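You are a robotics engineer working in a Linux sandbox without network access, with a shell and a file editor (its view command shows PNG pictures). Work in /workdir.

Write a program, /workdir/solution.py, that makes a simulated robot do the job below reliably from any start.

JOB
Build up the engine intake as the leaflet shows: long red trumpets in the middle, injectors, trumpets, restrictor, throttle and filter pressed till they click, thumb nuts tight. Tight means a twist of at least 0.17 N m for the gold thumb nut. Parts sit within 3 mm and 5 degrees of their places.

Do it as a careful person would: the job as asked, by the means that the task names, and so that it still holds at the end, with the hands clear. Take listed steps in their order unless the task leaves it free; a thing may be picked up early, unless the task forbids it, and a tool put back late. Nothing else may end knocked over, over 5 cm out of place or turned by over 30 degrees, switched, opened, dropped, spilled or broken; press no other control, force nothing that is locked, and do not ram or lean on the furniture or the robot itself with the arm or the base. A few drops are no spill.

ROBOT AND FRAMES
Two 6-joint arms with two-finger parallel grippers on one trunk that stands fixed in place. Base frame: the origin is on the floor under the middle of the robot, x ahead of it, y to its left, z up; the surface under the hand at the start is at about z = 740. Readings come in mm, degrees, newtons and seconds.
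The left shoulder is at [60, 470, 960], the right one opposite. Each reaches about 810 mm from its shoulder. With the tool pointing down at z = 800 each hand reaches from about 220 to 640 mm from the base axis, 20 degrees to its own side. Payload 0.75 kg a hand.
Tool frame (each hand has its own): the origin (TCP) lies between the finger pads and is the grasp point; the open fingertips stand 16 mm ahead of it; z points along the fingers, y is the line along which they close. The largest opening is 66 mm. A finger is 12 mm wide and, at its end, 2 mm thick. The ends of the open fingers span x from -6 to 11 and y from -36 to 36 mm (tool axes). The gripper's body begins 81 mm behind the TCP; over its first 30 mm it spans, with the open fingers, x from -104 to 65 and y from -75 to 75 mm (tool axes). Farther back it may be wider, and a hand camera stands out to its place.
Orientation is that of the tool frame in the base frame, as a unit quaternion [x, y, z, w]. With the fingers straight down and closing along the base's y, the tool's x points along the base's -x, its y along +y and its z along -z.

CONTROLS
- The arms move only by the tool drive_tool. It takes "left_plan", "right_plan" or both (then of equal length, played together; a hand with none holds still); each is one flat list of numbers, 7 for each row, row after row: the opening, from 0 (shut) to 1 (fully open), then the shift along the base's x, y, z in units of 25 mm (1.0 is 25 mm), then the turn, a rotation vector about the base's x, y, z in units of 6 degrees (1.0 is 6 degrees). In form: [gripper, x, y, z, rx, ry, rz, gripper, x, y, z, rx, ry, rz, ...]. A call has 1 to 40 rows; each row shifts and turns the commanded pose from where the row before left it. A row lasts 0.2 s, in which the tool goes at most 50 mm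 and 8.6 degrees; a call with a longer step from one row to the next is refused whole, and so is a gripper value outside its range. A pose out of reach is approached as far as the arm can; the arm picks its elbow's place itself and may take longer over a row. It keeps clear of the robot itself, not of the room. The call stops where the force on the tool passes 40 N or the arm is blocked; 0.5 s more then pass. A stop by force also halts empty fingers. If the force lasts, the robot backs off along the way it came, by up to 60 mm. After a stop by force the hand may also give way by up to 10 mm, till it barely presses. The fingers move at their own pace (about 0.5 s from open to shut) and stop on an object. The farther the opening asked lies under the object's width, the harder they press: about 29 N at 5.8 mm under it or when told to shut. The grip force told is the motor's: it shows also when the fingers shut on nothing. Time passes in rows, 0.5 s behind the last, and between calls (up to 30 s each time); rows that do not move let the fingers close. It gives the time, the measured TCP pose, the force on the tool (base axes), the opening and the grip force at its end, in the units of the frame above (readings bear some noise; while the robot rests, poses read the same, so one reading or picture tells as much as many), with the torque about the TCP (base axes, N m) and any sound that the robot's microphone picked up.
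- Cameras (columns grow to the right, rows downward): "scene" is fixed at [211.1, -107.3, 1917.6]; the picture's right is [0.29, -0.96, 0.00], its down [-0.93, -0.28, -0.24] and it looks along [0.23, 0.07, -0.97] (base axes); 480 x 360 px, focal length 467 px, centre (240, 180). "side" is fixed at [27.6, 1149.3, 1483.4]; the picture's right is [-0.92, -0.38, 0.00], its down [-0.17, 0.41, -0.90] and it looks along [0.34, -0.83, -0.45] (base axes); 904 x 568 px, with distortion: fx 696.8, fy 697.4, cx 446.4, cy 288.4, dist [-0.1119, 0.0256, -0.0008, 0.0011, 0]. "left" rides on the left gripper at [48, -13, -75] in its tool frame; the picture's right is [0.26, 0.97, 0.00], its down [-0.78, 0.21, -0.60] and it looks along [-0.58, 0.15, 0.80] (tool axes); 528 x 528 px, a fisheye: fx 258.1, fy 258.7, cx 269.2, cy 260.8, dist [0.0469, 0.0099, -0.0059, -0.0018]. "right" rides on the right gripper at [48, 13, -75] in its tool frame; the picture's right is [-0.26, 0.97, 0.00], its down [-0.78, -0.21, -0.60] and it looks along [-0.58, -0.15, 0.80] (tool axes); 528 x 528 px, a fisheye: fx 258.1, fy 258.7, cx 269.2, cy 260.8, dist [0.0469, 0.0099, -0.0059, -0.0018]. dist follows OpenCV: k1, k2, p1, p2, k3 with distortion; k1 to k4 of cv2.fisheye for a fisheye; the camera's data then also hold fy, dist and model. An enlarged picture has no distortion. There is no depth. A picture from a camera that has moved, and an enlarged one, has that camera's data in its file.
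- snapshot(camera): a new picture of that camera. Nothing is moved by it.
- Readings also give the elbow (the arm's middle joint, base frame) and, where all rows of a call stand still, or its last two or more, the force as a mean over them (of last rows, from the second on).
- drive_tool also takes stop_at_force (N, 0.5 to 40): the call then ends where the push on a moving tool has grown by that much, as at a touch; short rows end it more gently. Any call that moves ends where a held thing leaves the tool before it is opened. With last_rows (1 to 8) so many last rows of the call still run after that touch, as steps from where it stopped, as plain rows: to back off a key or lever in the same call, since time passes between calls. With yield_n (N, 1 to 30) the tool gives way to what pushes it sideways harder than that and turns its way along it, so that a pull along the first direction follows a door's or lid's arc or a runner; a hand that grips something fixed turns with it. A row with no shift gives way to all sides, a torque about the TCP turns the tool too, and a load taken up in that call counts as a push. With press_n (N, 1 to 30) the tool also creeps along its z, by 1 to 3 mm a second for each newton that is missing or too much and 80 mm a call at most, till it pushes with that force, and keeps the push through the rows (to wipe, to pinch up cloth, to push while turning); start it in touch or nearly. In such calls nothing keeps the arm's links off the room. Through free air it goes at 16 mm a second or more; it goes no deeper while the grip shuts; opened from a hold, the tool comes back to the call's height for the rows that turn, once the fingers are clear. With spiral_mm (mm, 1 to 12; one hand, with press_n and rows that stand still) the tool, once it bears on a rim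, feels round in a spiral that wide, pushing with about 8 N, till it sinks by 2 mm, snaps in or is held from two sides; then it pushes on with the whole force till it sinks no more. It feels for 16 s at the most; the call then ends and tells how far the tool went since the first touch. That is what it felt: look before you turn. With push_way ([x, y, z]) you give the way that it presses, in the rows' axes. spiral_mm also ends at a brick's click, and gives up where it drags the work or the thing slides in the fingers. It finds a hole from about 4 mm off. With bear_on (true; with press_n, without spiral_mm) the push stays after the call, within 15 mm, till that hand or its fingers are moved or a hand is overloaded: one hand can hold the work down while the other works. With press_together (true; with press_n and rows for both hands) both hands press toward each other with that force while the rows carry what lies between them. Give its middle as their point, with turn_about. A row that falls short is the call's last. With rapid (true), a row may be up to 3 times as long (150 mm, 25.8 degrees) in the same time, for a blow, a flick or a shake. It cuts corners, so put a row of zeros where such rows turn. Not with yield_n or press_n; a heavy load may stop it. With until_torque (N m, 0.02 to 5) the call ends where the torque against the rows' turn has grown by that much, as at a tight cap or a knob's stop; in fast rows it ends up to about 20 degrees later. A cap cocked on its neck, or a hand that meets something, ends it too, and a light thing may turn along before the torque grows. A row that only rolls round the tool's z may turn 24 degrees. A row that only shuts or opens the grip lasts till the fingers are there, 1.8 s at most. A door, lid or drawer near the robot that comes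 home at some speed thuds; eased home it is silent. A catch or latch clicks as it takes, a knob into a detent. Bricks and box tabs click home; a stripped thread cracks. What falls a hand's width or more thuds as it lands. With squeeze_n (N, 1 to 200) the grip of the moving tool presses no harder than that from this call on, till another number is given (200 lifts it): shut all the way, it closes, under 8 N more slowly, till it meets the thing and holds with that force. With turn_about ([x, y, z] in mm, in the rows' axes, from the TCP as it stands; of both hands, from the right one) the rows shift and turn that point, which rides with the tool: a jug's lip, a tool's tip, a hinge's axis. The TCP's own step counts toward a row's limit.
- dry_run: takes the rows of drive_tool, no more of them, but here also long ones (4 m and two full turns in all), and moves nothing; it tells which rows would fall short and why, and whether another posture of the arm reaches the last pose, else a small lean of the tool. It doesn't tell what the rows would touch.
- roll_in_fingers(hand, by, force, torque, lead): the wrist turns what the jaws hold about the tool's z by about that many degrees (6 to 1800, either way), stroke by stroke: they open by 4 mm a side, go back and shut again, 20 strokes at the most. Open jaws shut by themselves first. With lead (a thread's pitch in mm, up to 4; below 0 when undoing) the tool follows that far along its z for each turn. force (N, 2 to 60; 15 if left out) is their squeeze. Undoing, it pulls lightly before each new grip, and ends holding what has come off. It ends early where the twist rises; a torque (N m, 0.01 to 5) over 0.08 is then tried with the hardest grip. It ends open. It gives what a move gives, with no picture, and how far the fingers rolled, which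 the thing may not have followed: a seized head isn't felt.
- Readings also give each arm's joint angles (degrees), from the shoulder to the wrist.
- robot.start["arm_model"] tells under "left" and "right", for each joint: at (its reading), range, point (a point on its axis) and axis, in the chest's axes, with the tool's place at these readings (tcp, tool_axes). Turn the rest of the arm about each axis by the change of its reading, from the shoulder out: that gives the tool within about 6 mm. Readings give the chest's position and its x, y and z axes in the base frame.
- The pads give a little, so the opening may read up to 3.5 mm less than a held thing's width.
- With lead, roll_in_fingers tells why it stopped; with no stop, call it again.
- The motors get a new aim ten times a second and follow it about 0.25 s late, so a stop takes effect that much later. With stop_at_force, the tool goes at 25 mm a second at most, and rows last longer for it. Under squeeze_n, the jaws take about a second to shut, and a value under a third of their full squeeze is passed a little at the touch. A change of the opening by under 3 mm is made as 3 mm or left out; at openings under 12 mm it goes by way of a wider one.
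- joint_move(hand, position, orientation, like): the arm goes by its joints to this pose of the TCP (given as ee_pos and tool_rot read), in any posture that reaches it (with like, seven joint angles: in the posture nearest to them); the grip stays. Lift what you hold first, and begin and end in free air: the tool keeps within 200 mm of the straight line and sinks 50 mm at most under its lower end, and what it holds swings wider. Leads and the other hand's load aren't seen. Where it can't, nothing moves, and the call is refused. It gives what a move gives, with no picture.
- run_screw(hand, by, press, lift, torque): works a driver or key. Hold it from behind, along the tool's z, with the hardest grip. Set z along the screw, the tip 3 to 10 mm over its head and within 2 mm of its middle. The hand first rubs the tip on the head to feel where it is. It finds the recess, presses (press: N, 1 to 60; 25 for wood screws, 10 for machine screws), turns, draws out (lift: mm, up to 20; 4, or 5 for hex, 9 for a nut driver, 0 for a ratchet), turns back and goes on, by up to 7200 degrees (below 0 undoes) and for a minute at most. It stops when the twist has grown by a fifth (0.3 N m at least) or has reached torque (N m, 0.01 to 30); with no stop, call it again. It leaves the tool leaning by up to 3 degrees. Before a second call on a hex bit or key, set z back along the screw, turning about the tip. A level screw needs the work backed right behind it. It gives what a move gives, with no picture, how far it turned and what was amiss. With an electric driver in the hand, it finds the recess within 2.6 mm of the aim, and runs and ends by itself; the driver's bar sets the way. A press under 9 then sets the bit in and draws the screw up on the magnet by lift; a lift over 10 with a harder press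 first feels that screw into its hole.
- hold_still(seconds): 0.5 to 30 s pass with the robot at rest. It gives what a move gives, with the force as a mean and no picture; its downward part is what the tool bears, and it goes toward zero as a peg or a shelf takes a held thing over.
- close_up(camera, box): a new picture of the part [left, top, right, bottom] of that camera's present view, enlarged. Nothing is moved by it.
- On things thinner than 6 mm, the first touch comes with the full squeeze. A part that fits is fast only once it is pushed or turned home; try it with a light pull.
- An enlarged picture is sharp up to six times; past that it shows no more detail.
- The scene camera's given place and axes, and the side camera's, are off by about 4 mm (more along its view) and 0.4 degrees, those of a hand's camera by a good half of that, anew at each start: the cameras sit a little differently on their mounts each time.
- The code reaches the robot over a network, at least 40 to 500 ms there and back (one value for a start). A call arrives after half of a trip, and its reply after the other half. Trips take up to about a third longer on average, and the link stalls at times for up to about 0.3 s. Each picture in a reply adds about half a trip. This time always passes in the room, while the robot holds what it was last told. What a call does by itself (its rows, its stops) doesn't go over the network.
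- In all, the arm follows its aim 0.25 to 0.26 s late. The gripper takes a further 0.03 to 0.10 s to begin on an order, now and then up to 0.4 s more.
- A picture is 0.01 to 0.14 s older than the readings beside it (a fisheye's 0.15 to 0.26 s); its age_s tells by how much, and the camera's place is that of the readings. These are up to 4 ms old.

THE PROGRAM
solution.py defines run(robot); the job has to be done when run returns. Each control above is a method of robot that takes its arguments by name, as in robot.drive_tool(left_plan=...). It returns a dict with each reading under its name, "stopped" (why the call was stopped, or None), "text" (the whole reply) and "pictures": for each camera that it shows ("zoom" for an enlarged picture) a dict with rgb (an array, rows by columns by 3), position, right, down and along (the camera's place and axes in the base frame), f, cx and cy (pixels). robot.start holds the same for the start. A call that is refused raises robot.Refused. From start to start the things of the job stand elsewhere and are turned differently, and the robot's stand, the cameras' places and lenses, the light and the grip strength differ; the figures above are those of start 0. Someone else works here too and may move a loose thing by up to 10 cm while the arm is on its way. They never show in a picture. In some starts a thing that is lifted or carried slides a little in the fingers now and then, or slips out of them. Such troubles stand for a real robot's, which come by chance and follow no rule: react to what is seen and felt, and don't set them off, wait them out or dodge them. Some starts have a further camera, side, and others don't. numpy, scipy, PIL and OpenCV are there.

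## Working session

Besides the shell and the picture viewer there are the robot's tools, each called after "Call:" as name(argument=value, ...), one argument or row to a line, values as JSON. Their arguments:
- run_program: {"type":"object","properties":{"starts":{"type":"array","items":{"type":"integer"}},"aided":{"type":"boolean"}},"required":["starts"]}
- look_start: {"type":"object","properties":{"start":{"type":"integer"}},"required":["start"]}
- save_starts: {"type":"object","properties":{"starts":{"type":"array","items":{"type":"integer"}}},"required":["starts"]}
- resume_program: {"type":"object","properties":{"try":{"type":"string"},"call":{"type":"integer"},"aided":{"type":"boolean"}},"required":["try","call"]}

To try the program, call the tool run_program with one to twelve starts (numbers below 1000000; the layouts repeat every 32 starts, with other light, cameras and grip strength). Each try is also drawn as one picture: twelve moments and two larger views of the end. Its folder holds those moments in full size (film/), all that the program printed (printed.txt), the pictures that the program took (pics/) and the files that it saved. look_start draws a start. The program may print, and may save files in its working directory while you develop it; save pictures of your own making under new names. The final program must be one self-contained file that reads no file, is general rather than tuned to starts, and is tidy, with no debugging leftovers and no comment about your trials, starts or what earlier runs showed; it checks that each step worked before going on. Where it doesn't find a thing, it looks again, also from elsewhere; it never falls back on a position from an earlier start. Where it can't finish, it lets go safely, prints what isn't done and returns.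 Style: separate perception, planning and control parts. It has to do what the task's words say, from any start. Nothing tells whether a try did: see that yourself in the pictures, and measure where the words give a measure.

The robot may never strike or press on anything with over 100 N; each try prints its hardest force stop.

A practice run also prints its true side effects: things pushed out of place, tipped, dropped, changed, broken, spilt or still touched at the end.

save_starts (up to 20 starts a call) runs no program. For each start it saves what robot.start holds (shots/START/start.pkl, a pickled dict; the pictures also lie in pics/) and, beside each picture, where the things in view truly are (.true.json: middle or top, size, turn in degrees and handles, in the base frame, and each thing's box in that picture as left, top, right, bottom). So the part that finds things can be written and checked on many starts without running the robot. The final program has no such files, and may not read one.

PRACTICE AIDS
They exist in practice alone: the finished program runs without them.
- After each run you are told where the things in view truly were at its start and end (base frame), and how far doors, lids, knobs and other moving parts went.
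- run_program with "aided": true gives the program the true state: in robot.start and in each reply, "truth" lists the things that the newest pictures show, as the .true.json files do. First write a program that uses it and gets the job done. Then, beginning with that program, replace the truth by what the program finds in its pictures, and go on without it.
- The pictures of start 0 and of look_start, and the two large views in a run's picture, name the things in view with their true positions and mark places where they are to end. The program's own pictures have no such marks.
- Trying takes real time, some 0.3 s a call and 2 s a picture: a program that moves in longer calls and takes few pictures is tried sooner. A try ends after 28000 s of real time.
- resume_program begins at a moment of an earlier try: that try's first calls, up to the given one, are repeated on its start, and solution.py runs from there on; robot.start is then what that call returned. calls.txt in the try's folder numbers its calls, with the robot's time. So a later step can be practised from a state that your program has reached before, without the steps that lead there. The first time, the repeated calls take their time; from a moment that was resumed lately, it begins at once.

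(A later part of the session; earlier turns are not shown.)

```bash
cd /workdir && cat src/d_vision.py src/e_survey.py
```

```text
# ======================================================================================
# Perception: pictures and the fitting of shapes to their edges
# ======================================================================================
class View:
    """A picture with its lens; T is the camera's pose."""

    def __init__(self, rgb, T, focal, centre, fisheye=None):
        self.rgb, self.T, self.fisheye = rgb, T, fisheye
        self.focal, self.centre = np.array(focal, float), np.array(centre, float)
        self.size = np.array(rgb.shape[1::-1])
        self._slopes, self._fields = None, {}

    @classmethod
    def of(cls, picture):
        """The view of a picture as the robot gives it."""
        axes = Rotation.from_matrix(np.c_[picture["right"], picture["down"], picture["along"]]).as_matrix()
        fisheye = np.array(picture["dist"]) if picture.get("model") == "fisheye" else None
        centre = np.array([picture["cx"], picture["cy"]]) - (0.5 if fisheye is None else 0.0)
        return cls(picture["rgb"], pose(axes, picture["position"]), (picture["f"], picture.get("fy", picture["f"])), centre, fisheye)

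    def shrunk(self, factor):
        size = np.round(self.size * factor).astype(int)
        scale = size / self.size
        return View(cv2.resize(self.rgb, tuple(size), interpolation=cv2.INTER_AREA), self.T, self.focal * scale,
                    (self.centre + 0.5) * scale - 0.5, self.fisheye)

    def matrix(self):
        return np.array([[self.focal[0], 0, self.centre[0]], [0, self.focal[1], self.centre[1]], [0, 0, 1]])

    def pixels(self, P):
        """Where points in the camera's frame show."""
        if self.fisheye is None:
            return P[..., :2] / np.maximum(P[..., 2:], 1e-3) * self.focal + self.centre
        r = length(P[..., :2]) + 1e-9
        angle = np.minimum(np.arctan2(r, P[..., 2]), 1.4)
        bent = angle * np.polyval(np.r_[self.fisheye[::-1], 1], angle ** 2)
        return P[..., :2] * (bent / r)[..., None] * self.focal + self.centre

    def project(self, points):
        return self.pixels(apply(inv(self.T), points))

    def contains(self, uv, margin=5):
        inside = ((uv > margin) & (uv < self.size - 1 - margin)).all(-1)
        if self.fisheye is not None:
            inside &= length((uv - self.centre) / self.focal) < 1.11
        return inside

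    def sampled(self, image, uv):
        u, v = np.clip(np.round(uv).astype(int), 0, self.size - 1).T
        return image[v, u]

    def slopes(self):
        """The gradient of the light along u and along v, and the gain that makes it a contrast."""
        if self._slopes is None:
            light = cv2.GaussianBlur(((self.rgb.astype(np.float32) + 6) / 128) ** 2.2, (0, 0), 0.8)
            level = cv2.GaussianBlur(light.mean(2), (0, 0), 3.0)[..., None]
            grey = light.mean(2, keepdims=True)
            light = grey + 1.4 * (light - grey)
            self._slopes = [cv2.Scharr(light, cv2.CV_32F, 1 - k, k) / 32 for k in (0, 1)] + [58 * level ** -0.7]
        return self._slopes

    def field(self, blur):
        """Edge strength (0 to 1) times exp(2i * the direction of the edge's normal)."""
        if 0 not in self._fields:
            du, dv, gain = self.slopes()
            du, dv = du * gain, dv * gain
            uu, vv, uv = (du * du).mean(2), (dv * dv).mean(2), (du * dv).mean(2)
            self._fields[0] = np.dstack([uu - vv, 2 * uv]) / (uu + vv + EDGE_CONTRAST ** 2)[..., None]
        if blur not in self._fields:
            self._fields[blur] = cv2.GaussianBlur(self._fields[0], (0, 0), blur)
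        return self._fields[blur].view(np.complex64)[..., 0]


EDGE_CONTRAST, SPIN_SEARCH = 3.0, 24 * DEG
SIGHT_STEPS = np.r_[0.8, 1.6, np.arange(2.5, 30, 1.6), np.arange(30, 200, 3.0)]


def unhidden(points, eye, bodies):
    """Which points can be seen from the eye."""
    rays = eye - points
    far = length(rays)
    way = points[:, None] + (rays / far[:, None])[:, None] * np.minimum(SIGHT_STEPS, far[:, None] - 5)[..., None]
    seen = np.ones(len(points), bool)
    for body in bodies:
        if seen.any():
            seen[seen] = body.distance(way[seen], 0.0).min(1) > -0.25
    return seen


class Fit:
    """A shape fitted to a picture. T is its pose, support the share of its edges that lie on
    edges of the picture, and info the inverse covariance of T in the frame of the search."""

    def __init__(self, T, support=0.0, count=0, info=np.zeros((6, 6)), twist=np.zeros(6)):
        self.T, self.support, self.count, self.info, self.twist = T, support, count, info, twist


class EdgeFitter:
    """Finds the pose of solids near a guess. The pose may differ from the guess by a twist in
    the frame `pivot`, with the standard deviations `sigma`."""

    def __init__(self, view, solids, guess, sigma, pivot=None, hiders=(), riders=(), step=None, keep=None):
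        self.view, self.solids, self.guess, self.sigma = view, solids, guess, np.maximum(sigma, 1e-6)
        self.pivot = guess if pivot is None else pivot
        self.hiders, self.riders, self.keep = list(hiders), riders, keep
        self.step = step or 3.5 * length(view.T[:3, 3] - guess[:3, 3]) / view.focal[0]

    def pose_at(self, twist):
        return self.pivot @ nudge(twist) @ inv(self.pivot) @ self.guess

    def sample(self, twist):
        """Picks the edge points that show at this twist; tells whether there are enough."""
        T, eye = self.pose_at(twist), self.view.T[:3, 3]
        found = [e for solid in self.solids for e in solid.edges(apply(inv(T), eye), self.step)]
        points, tangents = (np.vstack(part) for part in zip(*found))
        world = apply(T, points)
        shown = self.view.contains(self.view.project(world))
        if self.keep is not None:
            shown &= self.keep(world)
        carried = [Body(body.solids, T @ inv(self.guess) @ body.T) for body in self.riders]
        shown[shown] = unhidden(world[shown], eye, self.hiders + [Body(self.solids, T)] + carried)
        self.points, self.tangents = points[shown], tangents[shown]
        return len(self.points) >= 8

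    def image(self, twist):
        """The pixels of the edge points, their normals, and the pixels' change per sigma."""
        to_camera = inv(self.view.T)
        local = apply(inv(self.pivot) @ self.guess, self.points)
        at = lambda t, P: self.view.pixels(apply(to_camera @ self.pivot @ nudge(t), P))
        uv = at(twist, local)
        along = at(twist, local + 0.1 * self.tangents @ (inv(self.pivot) @ self.guess)[:3, :3].T) - uv
        normals = np.c_[along[:, 1], -along[:, 0]] / (length(along)[:, None] + 1e-9)
        change = np.stack([(at(twist + 1e-3 * s, local) - uv) * 1e3 for s in np.diag(self.sigma)], -1)
        return uv, normals, change

    def candidates(self, twist, reach, blur, count):
        """The best-scoring twists on a grid; reach is in pixels, or None for the whole prior."""
        uv, normals, change = self.image(twist)
        thin = np.linspace(0, len(uv) - 1, min(len(uv), 260)).astype(int)
        uv, normals, change = uv[thin], normals[thin], change[thin]
        across = np.einsum("nk,nkj->nj", normals, change)
        ways = np.linalg.svd(across, full_matrices=False)[2]
        gains = ((across @ ways.T) ** 4).mean(0) ** 0.25
        spans = 2.6 * gains if reach is None else np.minimum(2.6 * gains, reach)
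        while np.prod(2 * np.floor(spans / (1.4 * blur) + 0.4) + 1) > 16000:
            blur = round(blur * 1.25, 1)
        ticks = [np.arange(-n, n + 1) * 1.4 * blur / g for n, g in zip(np.floor(spans / (1.4 * blur) + 0.4), gains + 1e-9)]
        grid = np.stack(np.meshgrid(*ticks), -1).reshape(-1, 6) @ ways
        grid = grid[length(grid + twist / self.sigma) < max(3.4, length(twist / self.sigma) + 0.1)]
        u, v = (np.clip((uv[:, k] + 0.5 + grid @ change[:, k].T).astype(int), 0, self.view.size[k] - 1) for k in (0, 1))
        turn = ((normals[:, 0] - 1j * normals[:, 1]) ** 2).astype(np.complex64)
        score = (self.view.field(blur)[v, u] @ turn).real / len(uv)
        score *= np.exp(-0.012 * ((grid + twist / self.sigma) ** 2).sum(1))
        best = []
        for _ in range(count):
            k = score.argmax()
            if np.isfinite(score[k]):
                best.append(twist + grid[k] * self.sigma)
                score[length((grid - grid[k]) @ ways.T * gains) < 2.5 * blur] = -np.inf
        return best, blur

    def offsets(self, uv, normals, window):
        """For each point the distance along its normal to the likeliest edge, and its weight."""
        t = np.arange(-2.5 * window - 1, 2.5 * window + 1.01, 0.5)
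        where = (uv[:, None] + t[:, None] * normals[:, None]).astype(np.float32)
        du, dv, gain = (cv2.remap(s, where, None, cv2.INTER_CUBIC) for s in self.view.slopes())
        across = length(du * normals[:, None, :1] + dv * normals[:, None, 1:]) / np.sqrt(3)
        along = length(du * normals[:, None, 1:] - dv * normals[:, None, :1]) / np.sqrt(3)
        middle = across[:, 1:-1]
        peak = (middle >= across[:, :-2]) & (middle > across[:, 2:]) & (middle > 1.8 * along[:, 1:-1])
        contrast = np.abs(middle * gain[:, 1:-1])
        strength = peak * contrast ** 2 / (contrast ** 2 + EDGE_CONTRAST ** 2)
        k = (strength * contrast ** 0.3 * np.exp(-0.5 * (t[1:-1] / window) ** 2)).argmax(1)
        rows = np.arange(len(uv))
        a, b, c = (across[rows, k + j] for j in range(3))
        return t[k + 1] + 0.25 * np.clip((a - c) / np.minimum(a - 2 * b + c, -1e-6), -1, 1), strength[rows, k]

    def polish(self, twist, windows):
        for window in windows:
            uv, normals, change = self.image(twist)
            gap, strength = self.offsets(uv, normals, window)
            J = np.einsum("nk,nkj->nj", normals, change)
            now, move = twist / self.sigma, np.zeros(6)
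            for _ in range(3):
                miss = gap - J @ move
                weight = strength / (1 + (miss / (0.6 * window)) ** 2) ** 2
                weight *= min(0.5, 120 / len(uv)) / window ** 2
                info = J.T @ (weight[:, None] * J)
                move = np.linalg.solve(info + np.eye(6), J.T @ (weight * gap) - now)
            twist = twist + move * self.sigma
        support = np.mean(strength * np.exp(-0.5 * (miss / 0.8) ** 2))
        return Fit(self.pose_at(twist), support, len(uv), info / np.outer(self.sigma, self.sigma), twist)

    def run(self, tries=4):
        if not self.sample(np.zeros(6)):
            return Fit(self.guess)
        merit = lambda fit: fit.support * np.exp(-0.012 * length(fit.twist / self.sigma) ** 2)
        starts, first_blur = self.candidates(np.zeros(6), None, 1.5, tries)
        fits = []
        for twist in starts:
            blur = first_blur
            if not self.sample(twist):
                continue
            while blur > 1.5:
                (twist,), blur = self.candidates(twist, 1.3 * blur, max(1.5, round(blur / 2, 1)), 1)
            fits.append(self.polish(twist, (2.0, 1.5, 1.0)))
        if not fits or not self.sample(max(fits, key=merit).twist):
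            return Fit(self.guess)
        best = self.polish(max(fits, key=merit).twist, (1.0,))
        if tries > 1:
            _, ways = np.linalg.eigh(best.info * np.outer(self.sigma, self.sigma))
            across = np.einsum("nk,nkj->nj", *self.image(best.twist)[1:])
            for way in ways.T:
                size = 4.0 / (np.abs(across @ way).max() + 1e-9)
                for step in (-size, size) if size < 2.5 else ():
                    best = max(best, self.polish(best.twist + step * way * self.sigma, (2.0, 1.5, 1.0)), key=merit)
        return self.polish(best.twist, (1.0, 0.8)) if self.sample(best.twist) else Fit(self.guess)


def best_turn(view, kind, T, hiders, span=np.pi):
    """A pose turned about its axis, by up to `span`, to where the black lug on the round body of the kind
    meets the most edges and the least light. Other kinds keep their pose."""
    if kind not in (INJECTOR, THROTTLE):
        return T
    body, lug, *rest = kind.solids
    turns = np.arange(-round(span / (3 * DEG)), round(span / (3 * DEG)) + 1) * 3 * DEG
    edges, light = np.where(turns == 0, 1e-3, 0), np.full(len(turns), np.inf)
    for k, turn in enumerate(turns):
        fitter = EdgeFitter(view, [lug, *rest], spun(T, turn), np.zeros(6), hiders=[Body([body], T), *hiders], step=1.0)
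        if fitter.sample(np.zeros(6)):
            uv, normals, _ = fitter.image(np.zeros(6))
            edges[k] = (view.sampled(view.field(1.5), uv) @ (normals[:, 0] - 1j * normals[:, 1]) ** 2).real / np.sqrt(len(uv))
            inside = 0.75 * fitter.points[lug.distance(fitter.points) < 0.1] + 0.125 * (lug.low + lug.high)
            if len(inside) > 12:
                light[k] = view.sampled(view.rgb, view.project(apply(fitter.guess, inside))).max(1).mean() + 5
    light[np.isinf(light)] = min(light.min(), 255)
    return spun(T, turns[np.argmax(edges / light * np.where(turns == 0, 1.15, 1))])


def spin_doubt(kind):
    """By how many degrees a thing may be turned about its axis from where it is thought to be."""
    return 5 if kind in (INJECTOR, THROTTLE, NUT) else 1.5 if kind.period else 0


def best(fits):
    return max(fits, key=lambda fit: fit.support, default=Fit(None))


def fit_resting(view, kind, guess, shift, tilt_deg, hiders, body_only=False, tries=4):
    """Fits a thing that stands or lies within about `shift` (x, y, z) of a guess."""
    solids, spin = (kind.solids[:1], 0) if body_only else (kind.solids, spin_doubt(kind))
    turns = (tilt_deg, tilt_deg, spin) if abs(guess[2, 2]) > 0.7 else (spin, 4, 2 * shift[0])
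    pivot = upright(*apply(guess, kind.middle), np.arctan2(guess[1, 2], guess[0, 2]))
    fit = EdgeFitter(view, solids, guess, spread(shift, turns), pivot, hiders).run(tries)
    return fit if body_only else Fit(best_turn(view, kind, fit.T, hiders, SPIN_SEARCH), fit.support)


def fit_any_spin(view, kind, guess, shift, tilt_deg, hiders):
    """Like fit_resting, for a thing that may be turned about its axis by any angle."""
    if kind in (INJECTOR, THROTTLE):
        guess = best_turn(view, kind, fit_resting(view, kind, guess, shift, tilt_deg, hiders, True).T, hiders)
    return fit_resting(view, kind, guess, shift, tilt_deg, hiders)


# ======================================================================================
# Perception: the table as the scene camera shows it
# ======================================================================================
WORK_AREA = np.array([[200.0, -600.0], [820.0, 600.0]])
LOOKING_DOWN = np.array([[0.0, -1.0, 0.0], [-1.0, 0.0, 0.0], [0.0, 0.0, -1.0]])


def painted(rgb, paint):
    """Which pixels have a hue in the given range and at least the given saturation."""
    hue, saturation, _ = cv2.split(cv2.cvtColor(rgb.astype(np.float32) / 255, cv2.COLOR_RGB2HSV))
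    return ((hue - paint[0]) % 360 <= paint[1] - paint[0]) & (saturation >= paint[2])


def plan_view(tiles, mm_per_pixel=0.8):
    """Joins enlarged pictures of one camera into a picture that looks straight down."""
    T = pose(LOOKING_DOWN, tiles[0].T[:3, 3])
    focal = (T[2, 3] - TABLE_Z) / mm_per_pixel
    spanned = apply(inv(T), [(*corner, TABLE_Z + z) for corner in WORK_AREA for z in (0, 80)])
    spanned = spanned[:, :2] / spanned[:, 2:] * focal
    width, height = np.ptp(spanned, axis=0).astype(int) // 2 * 2
    view = View(np.zeros((height, width, 3), np.uint8), T, (focal, focal), -spanned.min(0))
    for tile in tiles:
        warp = tile.matrix() @ tile.T[:3, :3].T @ LOOKING_DOWN @ np.linalg.inv(view.matrix())
        warped = lambda image, how: cv2.warpPerspective(image, warp, (width, height), flags=how | cv2.WARP_INVERSE_MAP)
        inside = warped(np.pad(np.ones(tile.size[::-1] - 4, np.uint8), 2), cv2.INTER_NEAREST) > 0
        view.rgb[inside] = warped(tile.rgb, cv2.INTER_CUBIC)[inside]
    return view


class Survey:
    """Finds things that stand on the table in a picture that looks straight down."""

    def __init__(self, view):
        self.view = view
        self.field = view.field(2.0)[::2, ::2]
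        self.colours = cv2.GaussianBlur(view.rgb, (0, 0), 0.8)[::2, ::2]
        red, green, blue = cv2.split(cv2.GaussianBlur(view.rgb, (0, 0), 1.2).astype(np.float32) + 1)
        greenness = (2 * green - red - blue) / (red + green + blue)
        self.greenness = greenness / np.median(greenness[green > 1])
        top = cv2.morphologyEx(np.uint8(self.greenness[::2, ::2] > 0.6), cv2.MORPH_OPEN, np.ones((9, 9), np.uint8))
        outline = max(cv2.findContours(top, cv2.RETR_EXTERNAL, cv2.CHAIN_APPROX_SIMPLE)[0], key=cv2.contourArea)
        self.table = cv2.fillConvexPoly(np.zeros_like(top), cv2.convexHull(outline), 1)

    def on_table(self, cell, height=0.0):
        """The point at a height above the table that shows in a cell."""
        ray = LOOKING_DOWN @ np.r_[(2 * np.array(cell) - self.view.centre) / self.view.focal, 1]
        return self.view.T[:3, 3] + ray * (self.view.T[2, 3] - TABLE_Z - height)

    def table_top(self):
        corners = np.array([self.on_table(cell)[:2] for cell in cv2.convexHull(cv2.findNonZero(self.table))[:, 0]])
        return Slab(corners[ConvexHull(corners).vertices], -1000, 3000)

    def clear_of(self, bodies):
        """Which cells show the table and none of the bodies."""
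        clear = self.table.copy()
        for body in bodies:
            for corners in body.corners():
                cv2.fillConvexPoly(clear, cv2.convexHull((self.view.project(corners) / 2).astype(np.int32)), 0)
        return clear

    def stencil(self, kind, yaw):
        """The edges of the kind's face, as they would show in the field, and the area within them."""
        below = upright(*self.view.T[:2, 3], TABLE_Z, yaw)
        points, tangents = (np.vstack(a) for a in zip(*[e for s in kind.solids for e in s.edges(1000 * UP, 1.4)]))
        level = np.abs(points[:, 2] - kind.face) < 1
        cells = np.round((self.view.project(apply(below, points[level])) - self.view.centre) / 2).astype(int)
        along = tangents[level] @ below[:3, :3].T @ LOOKING_DOWN
        half = np.abs(cells).max(0)
        edges, area = np.zeros(2 * half[::-1] + 1, np.complex64), np.zeros(2 * half[::-1] + 1, np.float32)
        np.add.at(edges, tuple((cells + half).T[::-1]), (along[:, 1] - 1j * along[:, 0]) ** 2 / len(cells))
        cv2.fillConvexPoly(area, cv2.convexHull((cells + half).astype(np.int32)), 1)
        return edges, area / area.sum()

    def guesses(self, kind, known, most):
        """The poses at which the kind's face fits best."""
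        slide = lambda image, stencil: cv2.filter2D(np.float32(image), -1, np.float32(stencil), borderType=cv2.BORDER_CONSTANT)
        yaws = np.arange(-90, 90, 3) * DEG if kind.period == np.pi else np.arange(-8, 9, 2) * DEG if kind is JIG else [0.0]
        colour = None if kind.paint is None else painted(self.colours, kind.paint)
        scores = []
        for yaw in yaws:
            edges, area = self.stencil(kind, yaw)
            score = slide(self.field.real, edges.real) + slide(self.field.imag, edges.imag)
            scores.append(score if colour is None else score * np.minimum(slide(colour, area) * 3, 1))
        score, turn = np.max(scores, 0) * self.clear_of(known), np.argmax(scores, 0)
        for _ in range(most):
            row, column = np.unravel_index(score.argmax(), score.shape)
            if score[row, column] < 0.08:
                break
            yield upright(*self.on_table((column, row), kind.face)[:2], TABLE_Z, yaws[turn[row, column]])
            cv2.circle(score, (int(column), int(row)), int(kind.high[0]), 0, -1)

    def ground(self, cell, known):
        """The height above the table of what would show in a cell."""
        heights = np.arange(200.0, 0, -1)
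        ray = np.array([self.on_table(cell, height) for height in heights])
        return max(heights[np.min([body.distance(ray, 1.0) for body in known], 0) < 0], default=0.0)

    def patches(self, kind, known):
        """Where a thing would rest that accounts for a patch of its colour or, if it has none, of any but the table's."""
        shown = self.greenness[::2, ::2] < 0.6 if kind.paint is None else painted(self.colours, kind.paint)
        beneath = () if kind.paint is None else (JIG, RACK) if kind is INJECTOR else (JIG,)
        shown = np.uint8(shown) & self.clear_of([thing for thing in known if thing.kind not in beneath])
        _, _, sizes, middles = cv2.connectedComponentsWithStats(cv2.morphologyEx(shown, cv2.MORPH_OPEN, np.ones((3, 3), np.uint8)))
        shares = sizes[1:, cv2.CC_STAT_AREA] * 1.6 ** 2 / (2 * kind.high[0] * kind.height)
        for k in [k for k in np.argsort(np.abs(np.log(shares))) if 0.2 < shares[k] < 4][:4]:
            level = self.ground(middles[k + 1], known)
            yield np.r_[self.on_table(middles[k + 1], level + min(kind.height / 2, kind.high[0]))[:2], TABLE_Z + level]

    def toppled(self, kind, known):
        """Fits of a kind that lies or stands on its head."""
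        postures = [pose(rot_z(yaw)) @ kind.lying for yaw in np.arange(0, 360, 20) * DEG] + [kind.flipped] * (kind not in (PILLAR, INJECTOR))
        for point in self.patches(kind, known):
            rough = best(fit_resting(self.view, kind, shifted(T, point), (4, 4, 1), 1, known, True, 2) for T in postures)
            fit = fit_any_spin(self.view, kind, rough.T, (1.5, 1.5, 1), 1, known)
            yield Fit(fit.T, fit.support * (0.88 if fit.T[2, 2] < -0.7 else 1.15))

    def find(self, kind, known, count, astray=False):
        """Up to `count` things of a kind that are not among the known ones; only those astray may have toppled."""
        sigma = spread((2, 2, 0.5), (0, 0, 1.5 if kind.high[1] > 100 else 0))
        guesses = free_slots(known) if kind is INJECTOR else list(self.guesses(kind, known, count + 3))
        if astray and kind.lying is not None and kind is not INJECTOR:
            guesses += [pose(p=point) for point in self.patches(kind, known)]
        fits = [EdgeFitter(self.view, kind.solids, guess, sigma, hiders=known).run(1) for guess in guesses]
        if astray and kind.lying is not None:
            fits += self.toppled(kind, known)
        found = []
        for fit in sorted(fits, key=lambda fit: -fit.support):
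            thing = Thing(kind, fit.T, astray)
            if len(found) < count and fit.support > 0.3 and all(length(thing.middle - other.middle) > 1.5 * kind.high[0] for other in found):
                found.append(Thing(kind, best_turn(self.view, kind, fit.T, []), astray) if kind is THROTTLE else thing)
        return found

    def shows(self, thing, others):
        """Whether a thing is still where it was."""
        return fit_resting(self.view, thing.kind, thing.T, (2.5, 2.5, 0.5), 0.3, others, tries=2).support > 0.3

    def find_leaflet(self, jig):
        """The leaflet is fitted to the border of the green table top, so that its print doesn't count."""
        grey = np.clip((self.greenness - 0.45) * 400, 0, 120) + 60
        view = View(np.dstack([grey] * 3).astype(np.uint8), self.view.T, self.view.focal, self.view.centre)
        shown = lambda points: (points[:, 0] < WORK_AREA[1, 0] - 10) & (points[:, 2] < TABLE_Z + 150)
        fit = EdgeFitter(view, LEAFLET.solids, jig.T @ pose(p=(150, 0, 0)), spread((35, 35, 0.5), (0, 0, 7)), keep=shown).run(6)
        return Thing(LEAFLET, fit.T)
```

```bash
cd /workdir && cat src/f_plan.py
```

```text
# ======================================================================================
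# Planning
# ======================================================================================
LONGEST_REACH = 582.0
PICK_LIFT, RELAY_COST, LOWEST_PINCH = 40.0, 6.0, TABLE_Z + 11
EASY_ELBOW, LOOSE_TOP = 60 * DEG, TABLE_Z + 78
JOINT_RANGE = np.array([[-100, -60, 31, -115, 16, -165], [100, 67, 150, 115, 120, 165]]) * DEG
SLANTS, ALL_ROUND = np.arange(-180, 180, 5) * DEG, np.arange(-180, 180, 10)
# The least and the most lean of the tool, and the most that its heading differs from the arm's own.
USUAL, UTMOST = (8 * DEG, 62 * DEG, 92 * DEG), (-62 * DEG, 77 * DEG, 165 * DEG)


class Grip:
    """A way to hold a kind: the height of the pinch on its axis, its width there, the spins of the tool about
    that axis (degrees), its weight, the squeeze, and the push that it gets in this grip (N). With a roll
    (degrees) the jaws close on it out of level."""

    spot = PINCH

    def __init__(self, height, width, spins=ALL_ROUND, weight=0.4, squeeze=200, push=0, slack=12.0, roll=0):
        self.height, self.width, self.spins, self.roll = height, width, np.multiply(spins, DEG), roll * DEG
        self.weight, self.squeeze, self.push = weight, squeeze, push
        self.opening = min(width + slack, FULL_OPENING)

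    def poses(self, T, roll=0.0):
        """The tool's poses on a thing at T, for each slant against its axis and each spin."""
        point, R = apply(T, (0, 0, self.height)), T[:3, :3] @ hand_turn(self.spins, roll, SLANTS[:, None])
        poses = np.tile(np.eye(4), (*R.shape[:2], 1, 1))
        poses[..., :3, :3], poses[..., :3, 3] = R, np.r_[point[:2], max(point[2], LOWEST_PINCH)] - R @ self.spot
        return poses


class Press(Grip):
    """How the fingertips bear on a kind that clicks: at which height and how far apart. To reach a shoulder
    they pass the neck above it with some slack."""

    spot = TIP

    def __init__(self, height, width, spins=ALL_ROUND, slack=0.0):
        super().__init__(height, width, spins, slack=slack)


GRIPS = {
    INJECTOR: Grip(33, 16, (-6, 0, 6), push=20),
    PILLAR: Grip(40, 18),
    RAIL: Grip(12, 22, (-90, 90), 1.3),
    NUT: Grip(11.5, 22.5, weight=0.1),
    SHORT: Grip(31, 52),
    LONG: Grip(45, 52),
    COVER: Grip(74.5, 46, weight=3.3),
    RESTRICTOR: Grip(55, 43.5, push=29),
    THROTTLE: Grip(39.2, 35.8, weight=0.9, slack=7.5),
    FILTER: Grip(59.5, 49, squeeze=14),
}
# Grips with which a thing is stood up or taken out of a tight spot, but not fitted.
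SPARE_GRIPS = {
    INJECTOR: [Grip(52, 12)],
    PILLAR: [Grip(43, 18, roll=25), Grip(43, 18, roll=-25)],
    RAIL: [Grip(14, 22, (-90, 90), 1.3, roll=roll) for roll in (-15, 15)],
    NUT: [Grip(4.5, 22.5, weight=0.1)],
    SHORT: [Grip(5, 42)],
    LONG: [Grip(5, 42)],
    RESTRICTOR: [Grip(8, 43.5)],
    THROTTLE: [Grip(0.6, 35.8, weight=0.9, slack=7.5)],
    FILTER: [Grip(4, 57, squeeze=14)],
}
PRESSES = {
    INJECTOR: Press(41, 0, (-6, 0, 6), slack=22),
    SHORT: Press(36, 44),
    LONG: Press(50, 44),
    RESTRICTOR: Press(59, 37.7),
    THROTTLE: Press(29.4, 38, slack=6),
    FILTER: Press(62.3, 14),
}


def ease(q):
    """How far joint angles stay from the ends of their useful range; negative if beyond."""
    return np.minimum(q - JOINT_RANGE[0], JOINT_RANGE[1] - q).min(-1)


def stretch(q):
    """How much straighter than is good the elbow is; there the friction shows as a large force."""
    return np.maximum(EASY_ELBOW - q[..., 2], 0)


def clearance(balls, poses, bodies, within, floor=TABLE_Z - 2):
    """For each pose, the least gap between balls that ride with it and the floor or the bodies."""
    poses = np.reshape(poses, (-1, 4, 4))
    centres = balls[:, :3] @ poses[:, :3, :3].transpose(0, 2, 1) + poses[:, None, :3, 3]
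    gaps = centres[..., 2] - floor
    low, high = centres.min((0, 1)), centres.max((0, 1))
    reach = within + balls[:, 3].max()
    for body in bodies:
        corners = np.vstack(body.corners())
        if (corners.min(0) - reach < high).all() and (corners.max(0) + reach > low).all():
            gaps = np.minimum(gaps, body.distance(centres, reach))
    return np.minimum((gaps - balls[:, 3]).min(1), within)


def has_room(arm, T, obstacles):
    """Whether the arm can take the hand, as it is now, to a pose, and the hand touches nothing there."""
    balls = hand_balls(arm.opening, arm.mount[:3, 3])
    return ease(arm.calibration.joints(T)) > -4 * DEG and clearance(balls, T, obstacles, 6.0)[0] > 0


def skin(kind):
    """Points that mark the bottom, the middle and the top of a kind."""
    grid = np.stack(np.meshgrid(*[np.linspace(a, b, int((b - a) / 14) + 2) for a, b in zip(kind.low[:2], kind.high[:2])],
                                [0, kind.height / 2, kind.height]), -1).reshape(-1, 3)
    if not kind.period:
        grid[:, :2] /= np.maximum(length(grid[:, :2]) / kind.high[0], 1)[:, None]
    return grid


def natural_heading(arm, points):
    return np.arctan2(points[..., 1] - arm.shoulder[1], points[..., 0] - arm.shoulder[0])


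def stance_costs(arm, poses, grip, obstacles, lift, limits=UTMOST):
    """What it costs to take each pose with the jaws open and to rise from it by `lift`: infinite if it can't
    be done, otherwise low where the arm is at ease, the hand has room and no like pose was tried in vain."""
    poses = np.asarray(poses)
    lean, roll = lean_of(poses), np.abs(roll_of(poses))
    askew = np.abs(wrap(heading_of(poses) - natural_heading(arm, poses[..., :3, 3])))
    costs = (askew / (60 * DEG)) ** 2 + ((lean - 22 * DEG) / (22 * DEG)) ** 2 + 3 * (lean > 57 * DEG) + (roll / (15 * DEG)) ** 2
    possible = (lean > limits[0]) & (lean < limits[1]) & (askew < limits[2]) & (roll < 42 * DEG)
    if possible.any():
        joints = np.array([arm.calibration.joints(shifted(poses[possible], rise * UP)) for rise in (0, lift)])
        eases, strains = ease(joints).min(0), stretch(joints).max(0)
        costs[possible] += 3 * np.exp(-eases / (6 * DEG)) + (1 + 2 * grip.weight) * (strains / (14 * DEG)) ** 2
        possible[possible.copy()] = eases > 0
    if possible.any():
        balls = hand_balls(grip.opening, arm.mount[:3, 3])
        balls[:, 3] += np.interp(-balls[:, 2], (-10, 70), (0, 4))
        room = np.min([clearance(balls, shifted(poses[possible], rise * UP), obstacles, 6.0) for rise in (0, 12, 25, 45)], 0)
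        costs[possible] += np.where(room > 0, (6 - room) ** 2 / 6, np.inf)
        for tried in arm.tried:
            costs[possible] += [2 * np.exp(-apart(T, tried, 20, 12) ** 2) for T in poses[possible]]
    return np.where(possible, costs, np.inf)


def fouls(arm, poses, grip, body):
    """At which poses the hand touches the thing that it is to grip, on its way down or beside the pinch."""
    gap = lambda opening, rise: clearance(hand_balls(opening, arm.mount[:3, 3]), shifted(poses, rise * UP), [body], 3.0, 0)
    return (gap(grip.width + 3, 0) < 0) | (np.min([gap(grip.opening, rise) for rise in range(0, 60, 8)], 0) < 2)


def lowest(costs):
    return np.unravel_index(costs.argmin(), costs.shape)


def cheapest(transfers):
    return min(transfers, key=lambda transfer: transfer.cost, default=Transfer())


class Transfer:
    """How an arm takes a thing somewhere: the grip, the tool's poses and the thing's at both ends, and the cost."""

    def __init__(self, cost=np.inf, arm=None, thing=None, grip=None, pick=None, place=None, goal=None):
        self.cost, self.arm, self.thing, self.grip = cost, arm, thing, grip
        self.pick, self.place, self.origin, self.goal = pick, place, thing and thing.T, goal
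        self.final = True

    def then(self, rest):
        """Makes this the first leg of a longer way."""
        self.cost, self.final = self.cost + RELAY_COST + rest.cost, False
        return self


class Planner:
    """Plans transfers among things that stand still."""

    def __init__(self, arms, things, table):
        self.arms, self.things, self.table, self.known = arms, things, table, {}

    def around(self, thing):
        return [other for other in self.things if other is not thing]

    def stances(self, arm, thing, grip, T, lift, limits, roll=0.0):
        """The tool's poses on a thing at T, and their costs."""
        key = (arm, grip, T.tobytes(), limits, roll)
            poses = grip.poses(T, roll)
            costs = stance_costs(arm, poses, grip, self.around(thing), lift, limits)
            fine = np.isfinite(costs)
            if not grip.roll and fine.any():
                costs[fine] += np.where(fouls(arm, poses[fine], grip, Body(thing.solids, T)), np.inf, 0)
            self.known[key] = poses, costs

    def transfer(self, arm, thing, grip, source, goal, lift, limits=USUAL):
        """The best way for an arm to take a thing from one pose to another, which it enters from `lift` above."""
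        picks, pick_costs = self.stances(arm, thing, grip, source, PICK_LIFT, limits, grip.roll)
        period, options = thing.kind.period if standing(goal) else 0, []
        for turn in np.arange(0, 6.2, period or 7) if np.isfinite(pick_costs).any() else ():
            places, place_costs = self.stances(arm, thing, grip, spun(goal, turn), lift, limits)
            costs = pick_costs[:, :, None] + place_costs[:, None, :]
            slant, a, b = lowest(np.where(np.eye(len(grip.spins)), costs, np.inf) if period else costs)
            if np.isfinite(costs[slant, a, b]) and (a == b or not period):
                reached = spun(goal, turn + grip.spins[b] - grip.spins[a]) if thing.kind.period else goal
                options.append(Transfer(costs[slant, a, b], arm, thing, grip, picks[slant, a], places[slant, b], reached))
        return cheapest(options)

    def free_spots(self, thing, posture):
        """The poses on the table at which a thing has room in a posture, and what their lack of room costs."""
        kind, spots = thing.kind, []
        period = kind.period if standing(posture) else 2 * np.pi
        for yaw in np.arange(0, period or 0.1, 15 * DEG if period == np.pi else 45 * DEG):
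            poses = np.array([upright(x, y, TABLE_Z, yaw) @ posture for x in range(260, 560, 30) for y in range(-390, 391, 30)])
            points = skin(kind) @ poses[0, :3, :3].T + poses[:, None, :3, 3]
            room = np.min([body.distance(points, 70.0).min(1) for body in self.around(thing)], 0)
            within = np.minimum(-self.table.distance(points).max(1), 60)
            costs = (np.maximum(45 - room, 0) / 20) ** 2 + (70 - room) / 50 + ((60 - within) / 30) ** 2
            spots += [spot for spot, r, w in zip(zip(poses, costs), room, within) if r > 14 and w > 15]
        return spots

    def resting_places(self, thing, arms, posture):
        """Various free poses for a thing in a posture, those first that are handy for all of the arms."""
        if thing.kind is INJECTOR and standing(posture):
            return [upright(*slot[:3, 3], yaw * DEG) for yaw in sorted(ALL_ROUND[::3], key=abs) for slot in free_slots(self.around(thing))]
        key, chosen = (thing, arms, posture.tobytes()), []
            unhandy = lambda T: sum(((length(T[:2, 3] - arm.shoulder[:2]) - 480) / 140) ** 4 for arm in arms)
            for T, _ in sorted(self.free_spots(thing, posture), key=lambda spot: spot[1] + unhandy(spot[0])):
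                if len(chosen) < 24 and all(apart(T, other, 55, 10) > 1 for other in chosen):
                    chosen.append(T)
            self.known[key] = chosen

    def way(self, thing, source, postures, goal, lift, limits):
        """The first leg of the best way to the goal on which a thing is set down in each of the postures in
        turn. It bears the cost of the whole way."""
        main, options = GRIPS[thing.kind], []
        if not postures:
            return cheapest(self.transfer(arm, thing, main, source, goal, lift) for arm in self.arms)
        grips = [main] + SPARE_GRIPS.get(thing.kind, []) * (limits is UTMOST)
        last = min(self.arms, key=lambda arm: self.stances(arm, thing, main, goal, lift, USUAL)[1].min())
        for arm, grip in itertools.product(self.arms, grips):
            if self.stances(arm, thing, grip, source, PICK_LIFT, limits, grip.roll)[1].min() < cheapest(options).cost - RELAY_COST:
                places = self.resting_places(thing, (arm, last if len(postures) == 1 else arm), postures[0])
                legs = (self.transfer(arm, thing, grip, source, T, PICK_LIFT, limits) for T in places)
                legs = (leg.then(self.way(thing, leg.goal, postures[1:], goal, lift, limits)) for leg in legs if leg.arm)
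                options += itertools.islice((leg for leg in legs if np.isfinite(leg.cost)), 4 - len(postures))
        return cheapest(options)

    def next_move(self, candidates, goal, lift):
        """The cheapest transfer that brings one of the candidates to the goal, or on its way there."""
        erect, lying = np.eye(4), candidates[0].kind.lying
        ways = lambda postures, limits: [self.way(thing, thing.T, postures, goal, lift, limits) for thing in candidates]
        best = cheapest(ways([], USUAL))
        if best.cost > RELAY_COST + 3:
            best = cheapest([best] + ways([erect], USUAL))
        for postures in ([erect], [erect, erect], [lying, erect]):
            if best.arm is None and postures[0] is not None:
                best = cheapest(ways(postures, UTMOST))
        return best

    def put_away(self, arm):
        """A pose for the hand's load and one for the tool: where it came from or, if it has shifted too much for that, elsewhere."""
        thing = arm.load
        spins = ALL_ROUND * DEG if thing.kind.lying is not None else [0.0]
        postures = [posture for posture in (np.eye(4), thing.kind.lying) if posture is not None]
        for goal in itertools.chain([thing.move.origin], *(self.resting_places(thing, (arm,), posture) for posture in postures)):
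            places = [spun(goal, spin) @ inv(arm.in_tool) for spin in spins]
            costs = stance_costs(arm, places, arm.grip, self.around(thing), PICK_LIFT)
            if np.isfinite(costs.min()):
                return spun(goal, spins[costs.argmin()]), places[costs.argmin()]
        return thing.move.origin, thing.move.pick


def polar(arm, T):
    """A pose as the wrist's distance, bearing and height from the shoulder, the heading against that
    bearing, the lean and the roll."""
    wrist = T[:3, 3] - T[:3, 2] * WRIST_TO_TCP - arm.shoulder
    bearing = np.arctan2(wrist[1], wrist[0])
    return np.array([length(wrist[:2]), bearing, wrist[2], wrap(heading_of(T) - bearing), lean_of(T), roll_of(T)])


def from_polar(arm, numbers):
    distance, bearing, height, heading, lean, roll = numbers
    distance = min(distance, np.sqrt(LONGEST_REACH ** 2 - height ** 2))
    R = rot_z(bearing + heading) @ rot_x(roll) @ rot_y(np.pi - lean)
    return pose(R, arm.shoulder + (distance * np.cos(bearing), distance * np.sin(bearing), height) + R[:, 2] * WRIST_TO_TCP)


def unfolded(arm, numbers):
    """The pose for polar numbers, with the lean lessened as far as needed to keep the wrist bent."""
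    numbers = np.array(numbers)
    while True:
        T = from_polar(arm, numbers)
        q = arm.calibration.joints(T)
        if numbers[4] < 0 or (q[4] > JOINT_RANGE[0, 4] - 2 * DEG and abs(q[3]) < JOINT_RANGE[1, 3] + 5 * DEG):
            return T
        numbers[4] -= 1 * DEG


def sweep(arm, A, B, step, turn_step):
    """Poses from A (left out) to B on a way that swings about the shoulder."""
    a, b = polar(arm, A), polar(arm, B)
    way = [unfolded(arm, a + (b - a) * t) for t in np.linspace(0, 1, 9)]
    count = int(np.ceil(sum(max(length(Q[:3, 3] - P[:3, 3]) / step, length(rotvec(Q[:3, :3] @ P[:3, :3].T)) / turn_step)
                            for P, Q in zip(way, way[1:]))))
    return [unfolded(arm, a + (b - a) * k / count) for k in range(1, count)] + [B]


def plan_route(arm, goal, balls, obstacles):
    """The corners of a way to the goal: up, across above all that stands or may stand there, and down."""
    start, best = arm.tool, (-np.inf, None)
    raised = lambda T, z: unfolded(arm, polar(arm, shifted(T, (z - T[2, 3]) * UP)))
    at_ends = min(clearance(balls, [start, goal], obstacles, 20.0).min() - 1.0, 15.0)
    top = max(start[2, 3], goal[2, 3])
    for corners in [[goal]] + [[raised(start, z), raised(goal, z), goal] for z in np.arange(top, top + 240, 25)]:
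        across, upright_leg = (15.0, LOOSE_TOP - 10), (min(at_ends, 3.0), TABLE_Z - 2)
        needs = [across] if len(corners) == 1 else [upright_leg, across, upright_leg]
        spare = min(clearance(balls, sweep(arm, A, B, 12.0, 5 * DEG), obstacles, 20.0, floor).min() - need
                    for A, B, (need, floor) in zip([start] + corners, corners, needs))
        if spare >= 0:
            return corners
        best = max(best, (spare, corners), key=lambda entry: entry[0])
    return best[1]


def plan_press(arms, part, obstacles):
    """The arm and the tool's pose for a press on a part."""
    press = PRESSES[part.kind]
    poses = press.poses(part.T)
    costs = np.array([stance_costs(arm, poses, press, obstacles, PICK_LIFT, USUAL) + 2 * (arm is not part.move.arm) for arm in arms])
    if np.isinf(costs.min()):
        raise Trouble(f"no hand can press on the {part.kind.name}")
    which, slant, spin = lowest(costs)
    return arms[which], poses[slant, spin]


def plan_strokes(arms, nut, obstacles):
    """The arm, the lean and the first and last heading for the best strokes that screw a nut down. A stroke
    spans an odd number of half flutes, so that a nut that has followed it looks changed."""
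    grip, options = GRIPS[NUT], []
    point = apply(nut, (0, 0, grip.height))
    for arm, lean in itertools.product(arms, np.arange(0, 56, 5) * DEG):
        headings = natural_heading(arm, point) + np.arange(90, -91, -5) * DEG
        poses = [hand_pose(point, heading, lean) for heading in headings]
        free = np.isfinite(stance_costs(arm, poses, grip, obstacles, 14))
        strains = stretch(np.array([arm.calibration.joints(T) for T in poses]))
        for strain in np.arange(0, 21, 4) * DEG:
            for a, b in np.flatnonzero(np.diff(np.r_[0, free & (strains <= strain), 0])).reshape(-1, 2):
                for span in np.arange(1.5, min((headings[a] - headings[b - 1]) / FLUTE + 0.01, 7)) * FLUTE:
                    merit = np.log(span) - lean / (80 * DEG) - (strain / (16 * DEG)) ** 2
                    options.append((merit, arm, lean, (headings[a] + headings[b - 1]) / 2, span))
    if not options:
        raise Trouble("no hand can get at the nut")
    _, arm, lean, middle, span = max(options, key=lambda option: option[0])
    return arm, lean, middle + span / 2, middle - span / 2
```

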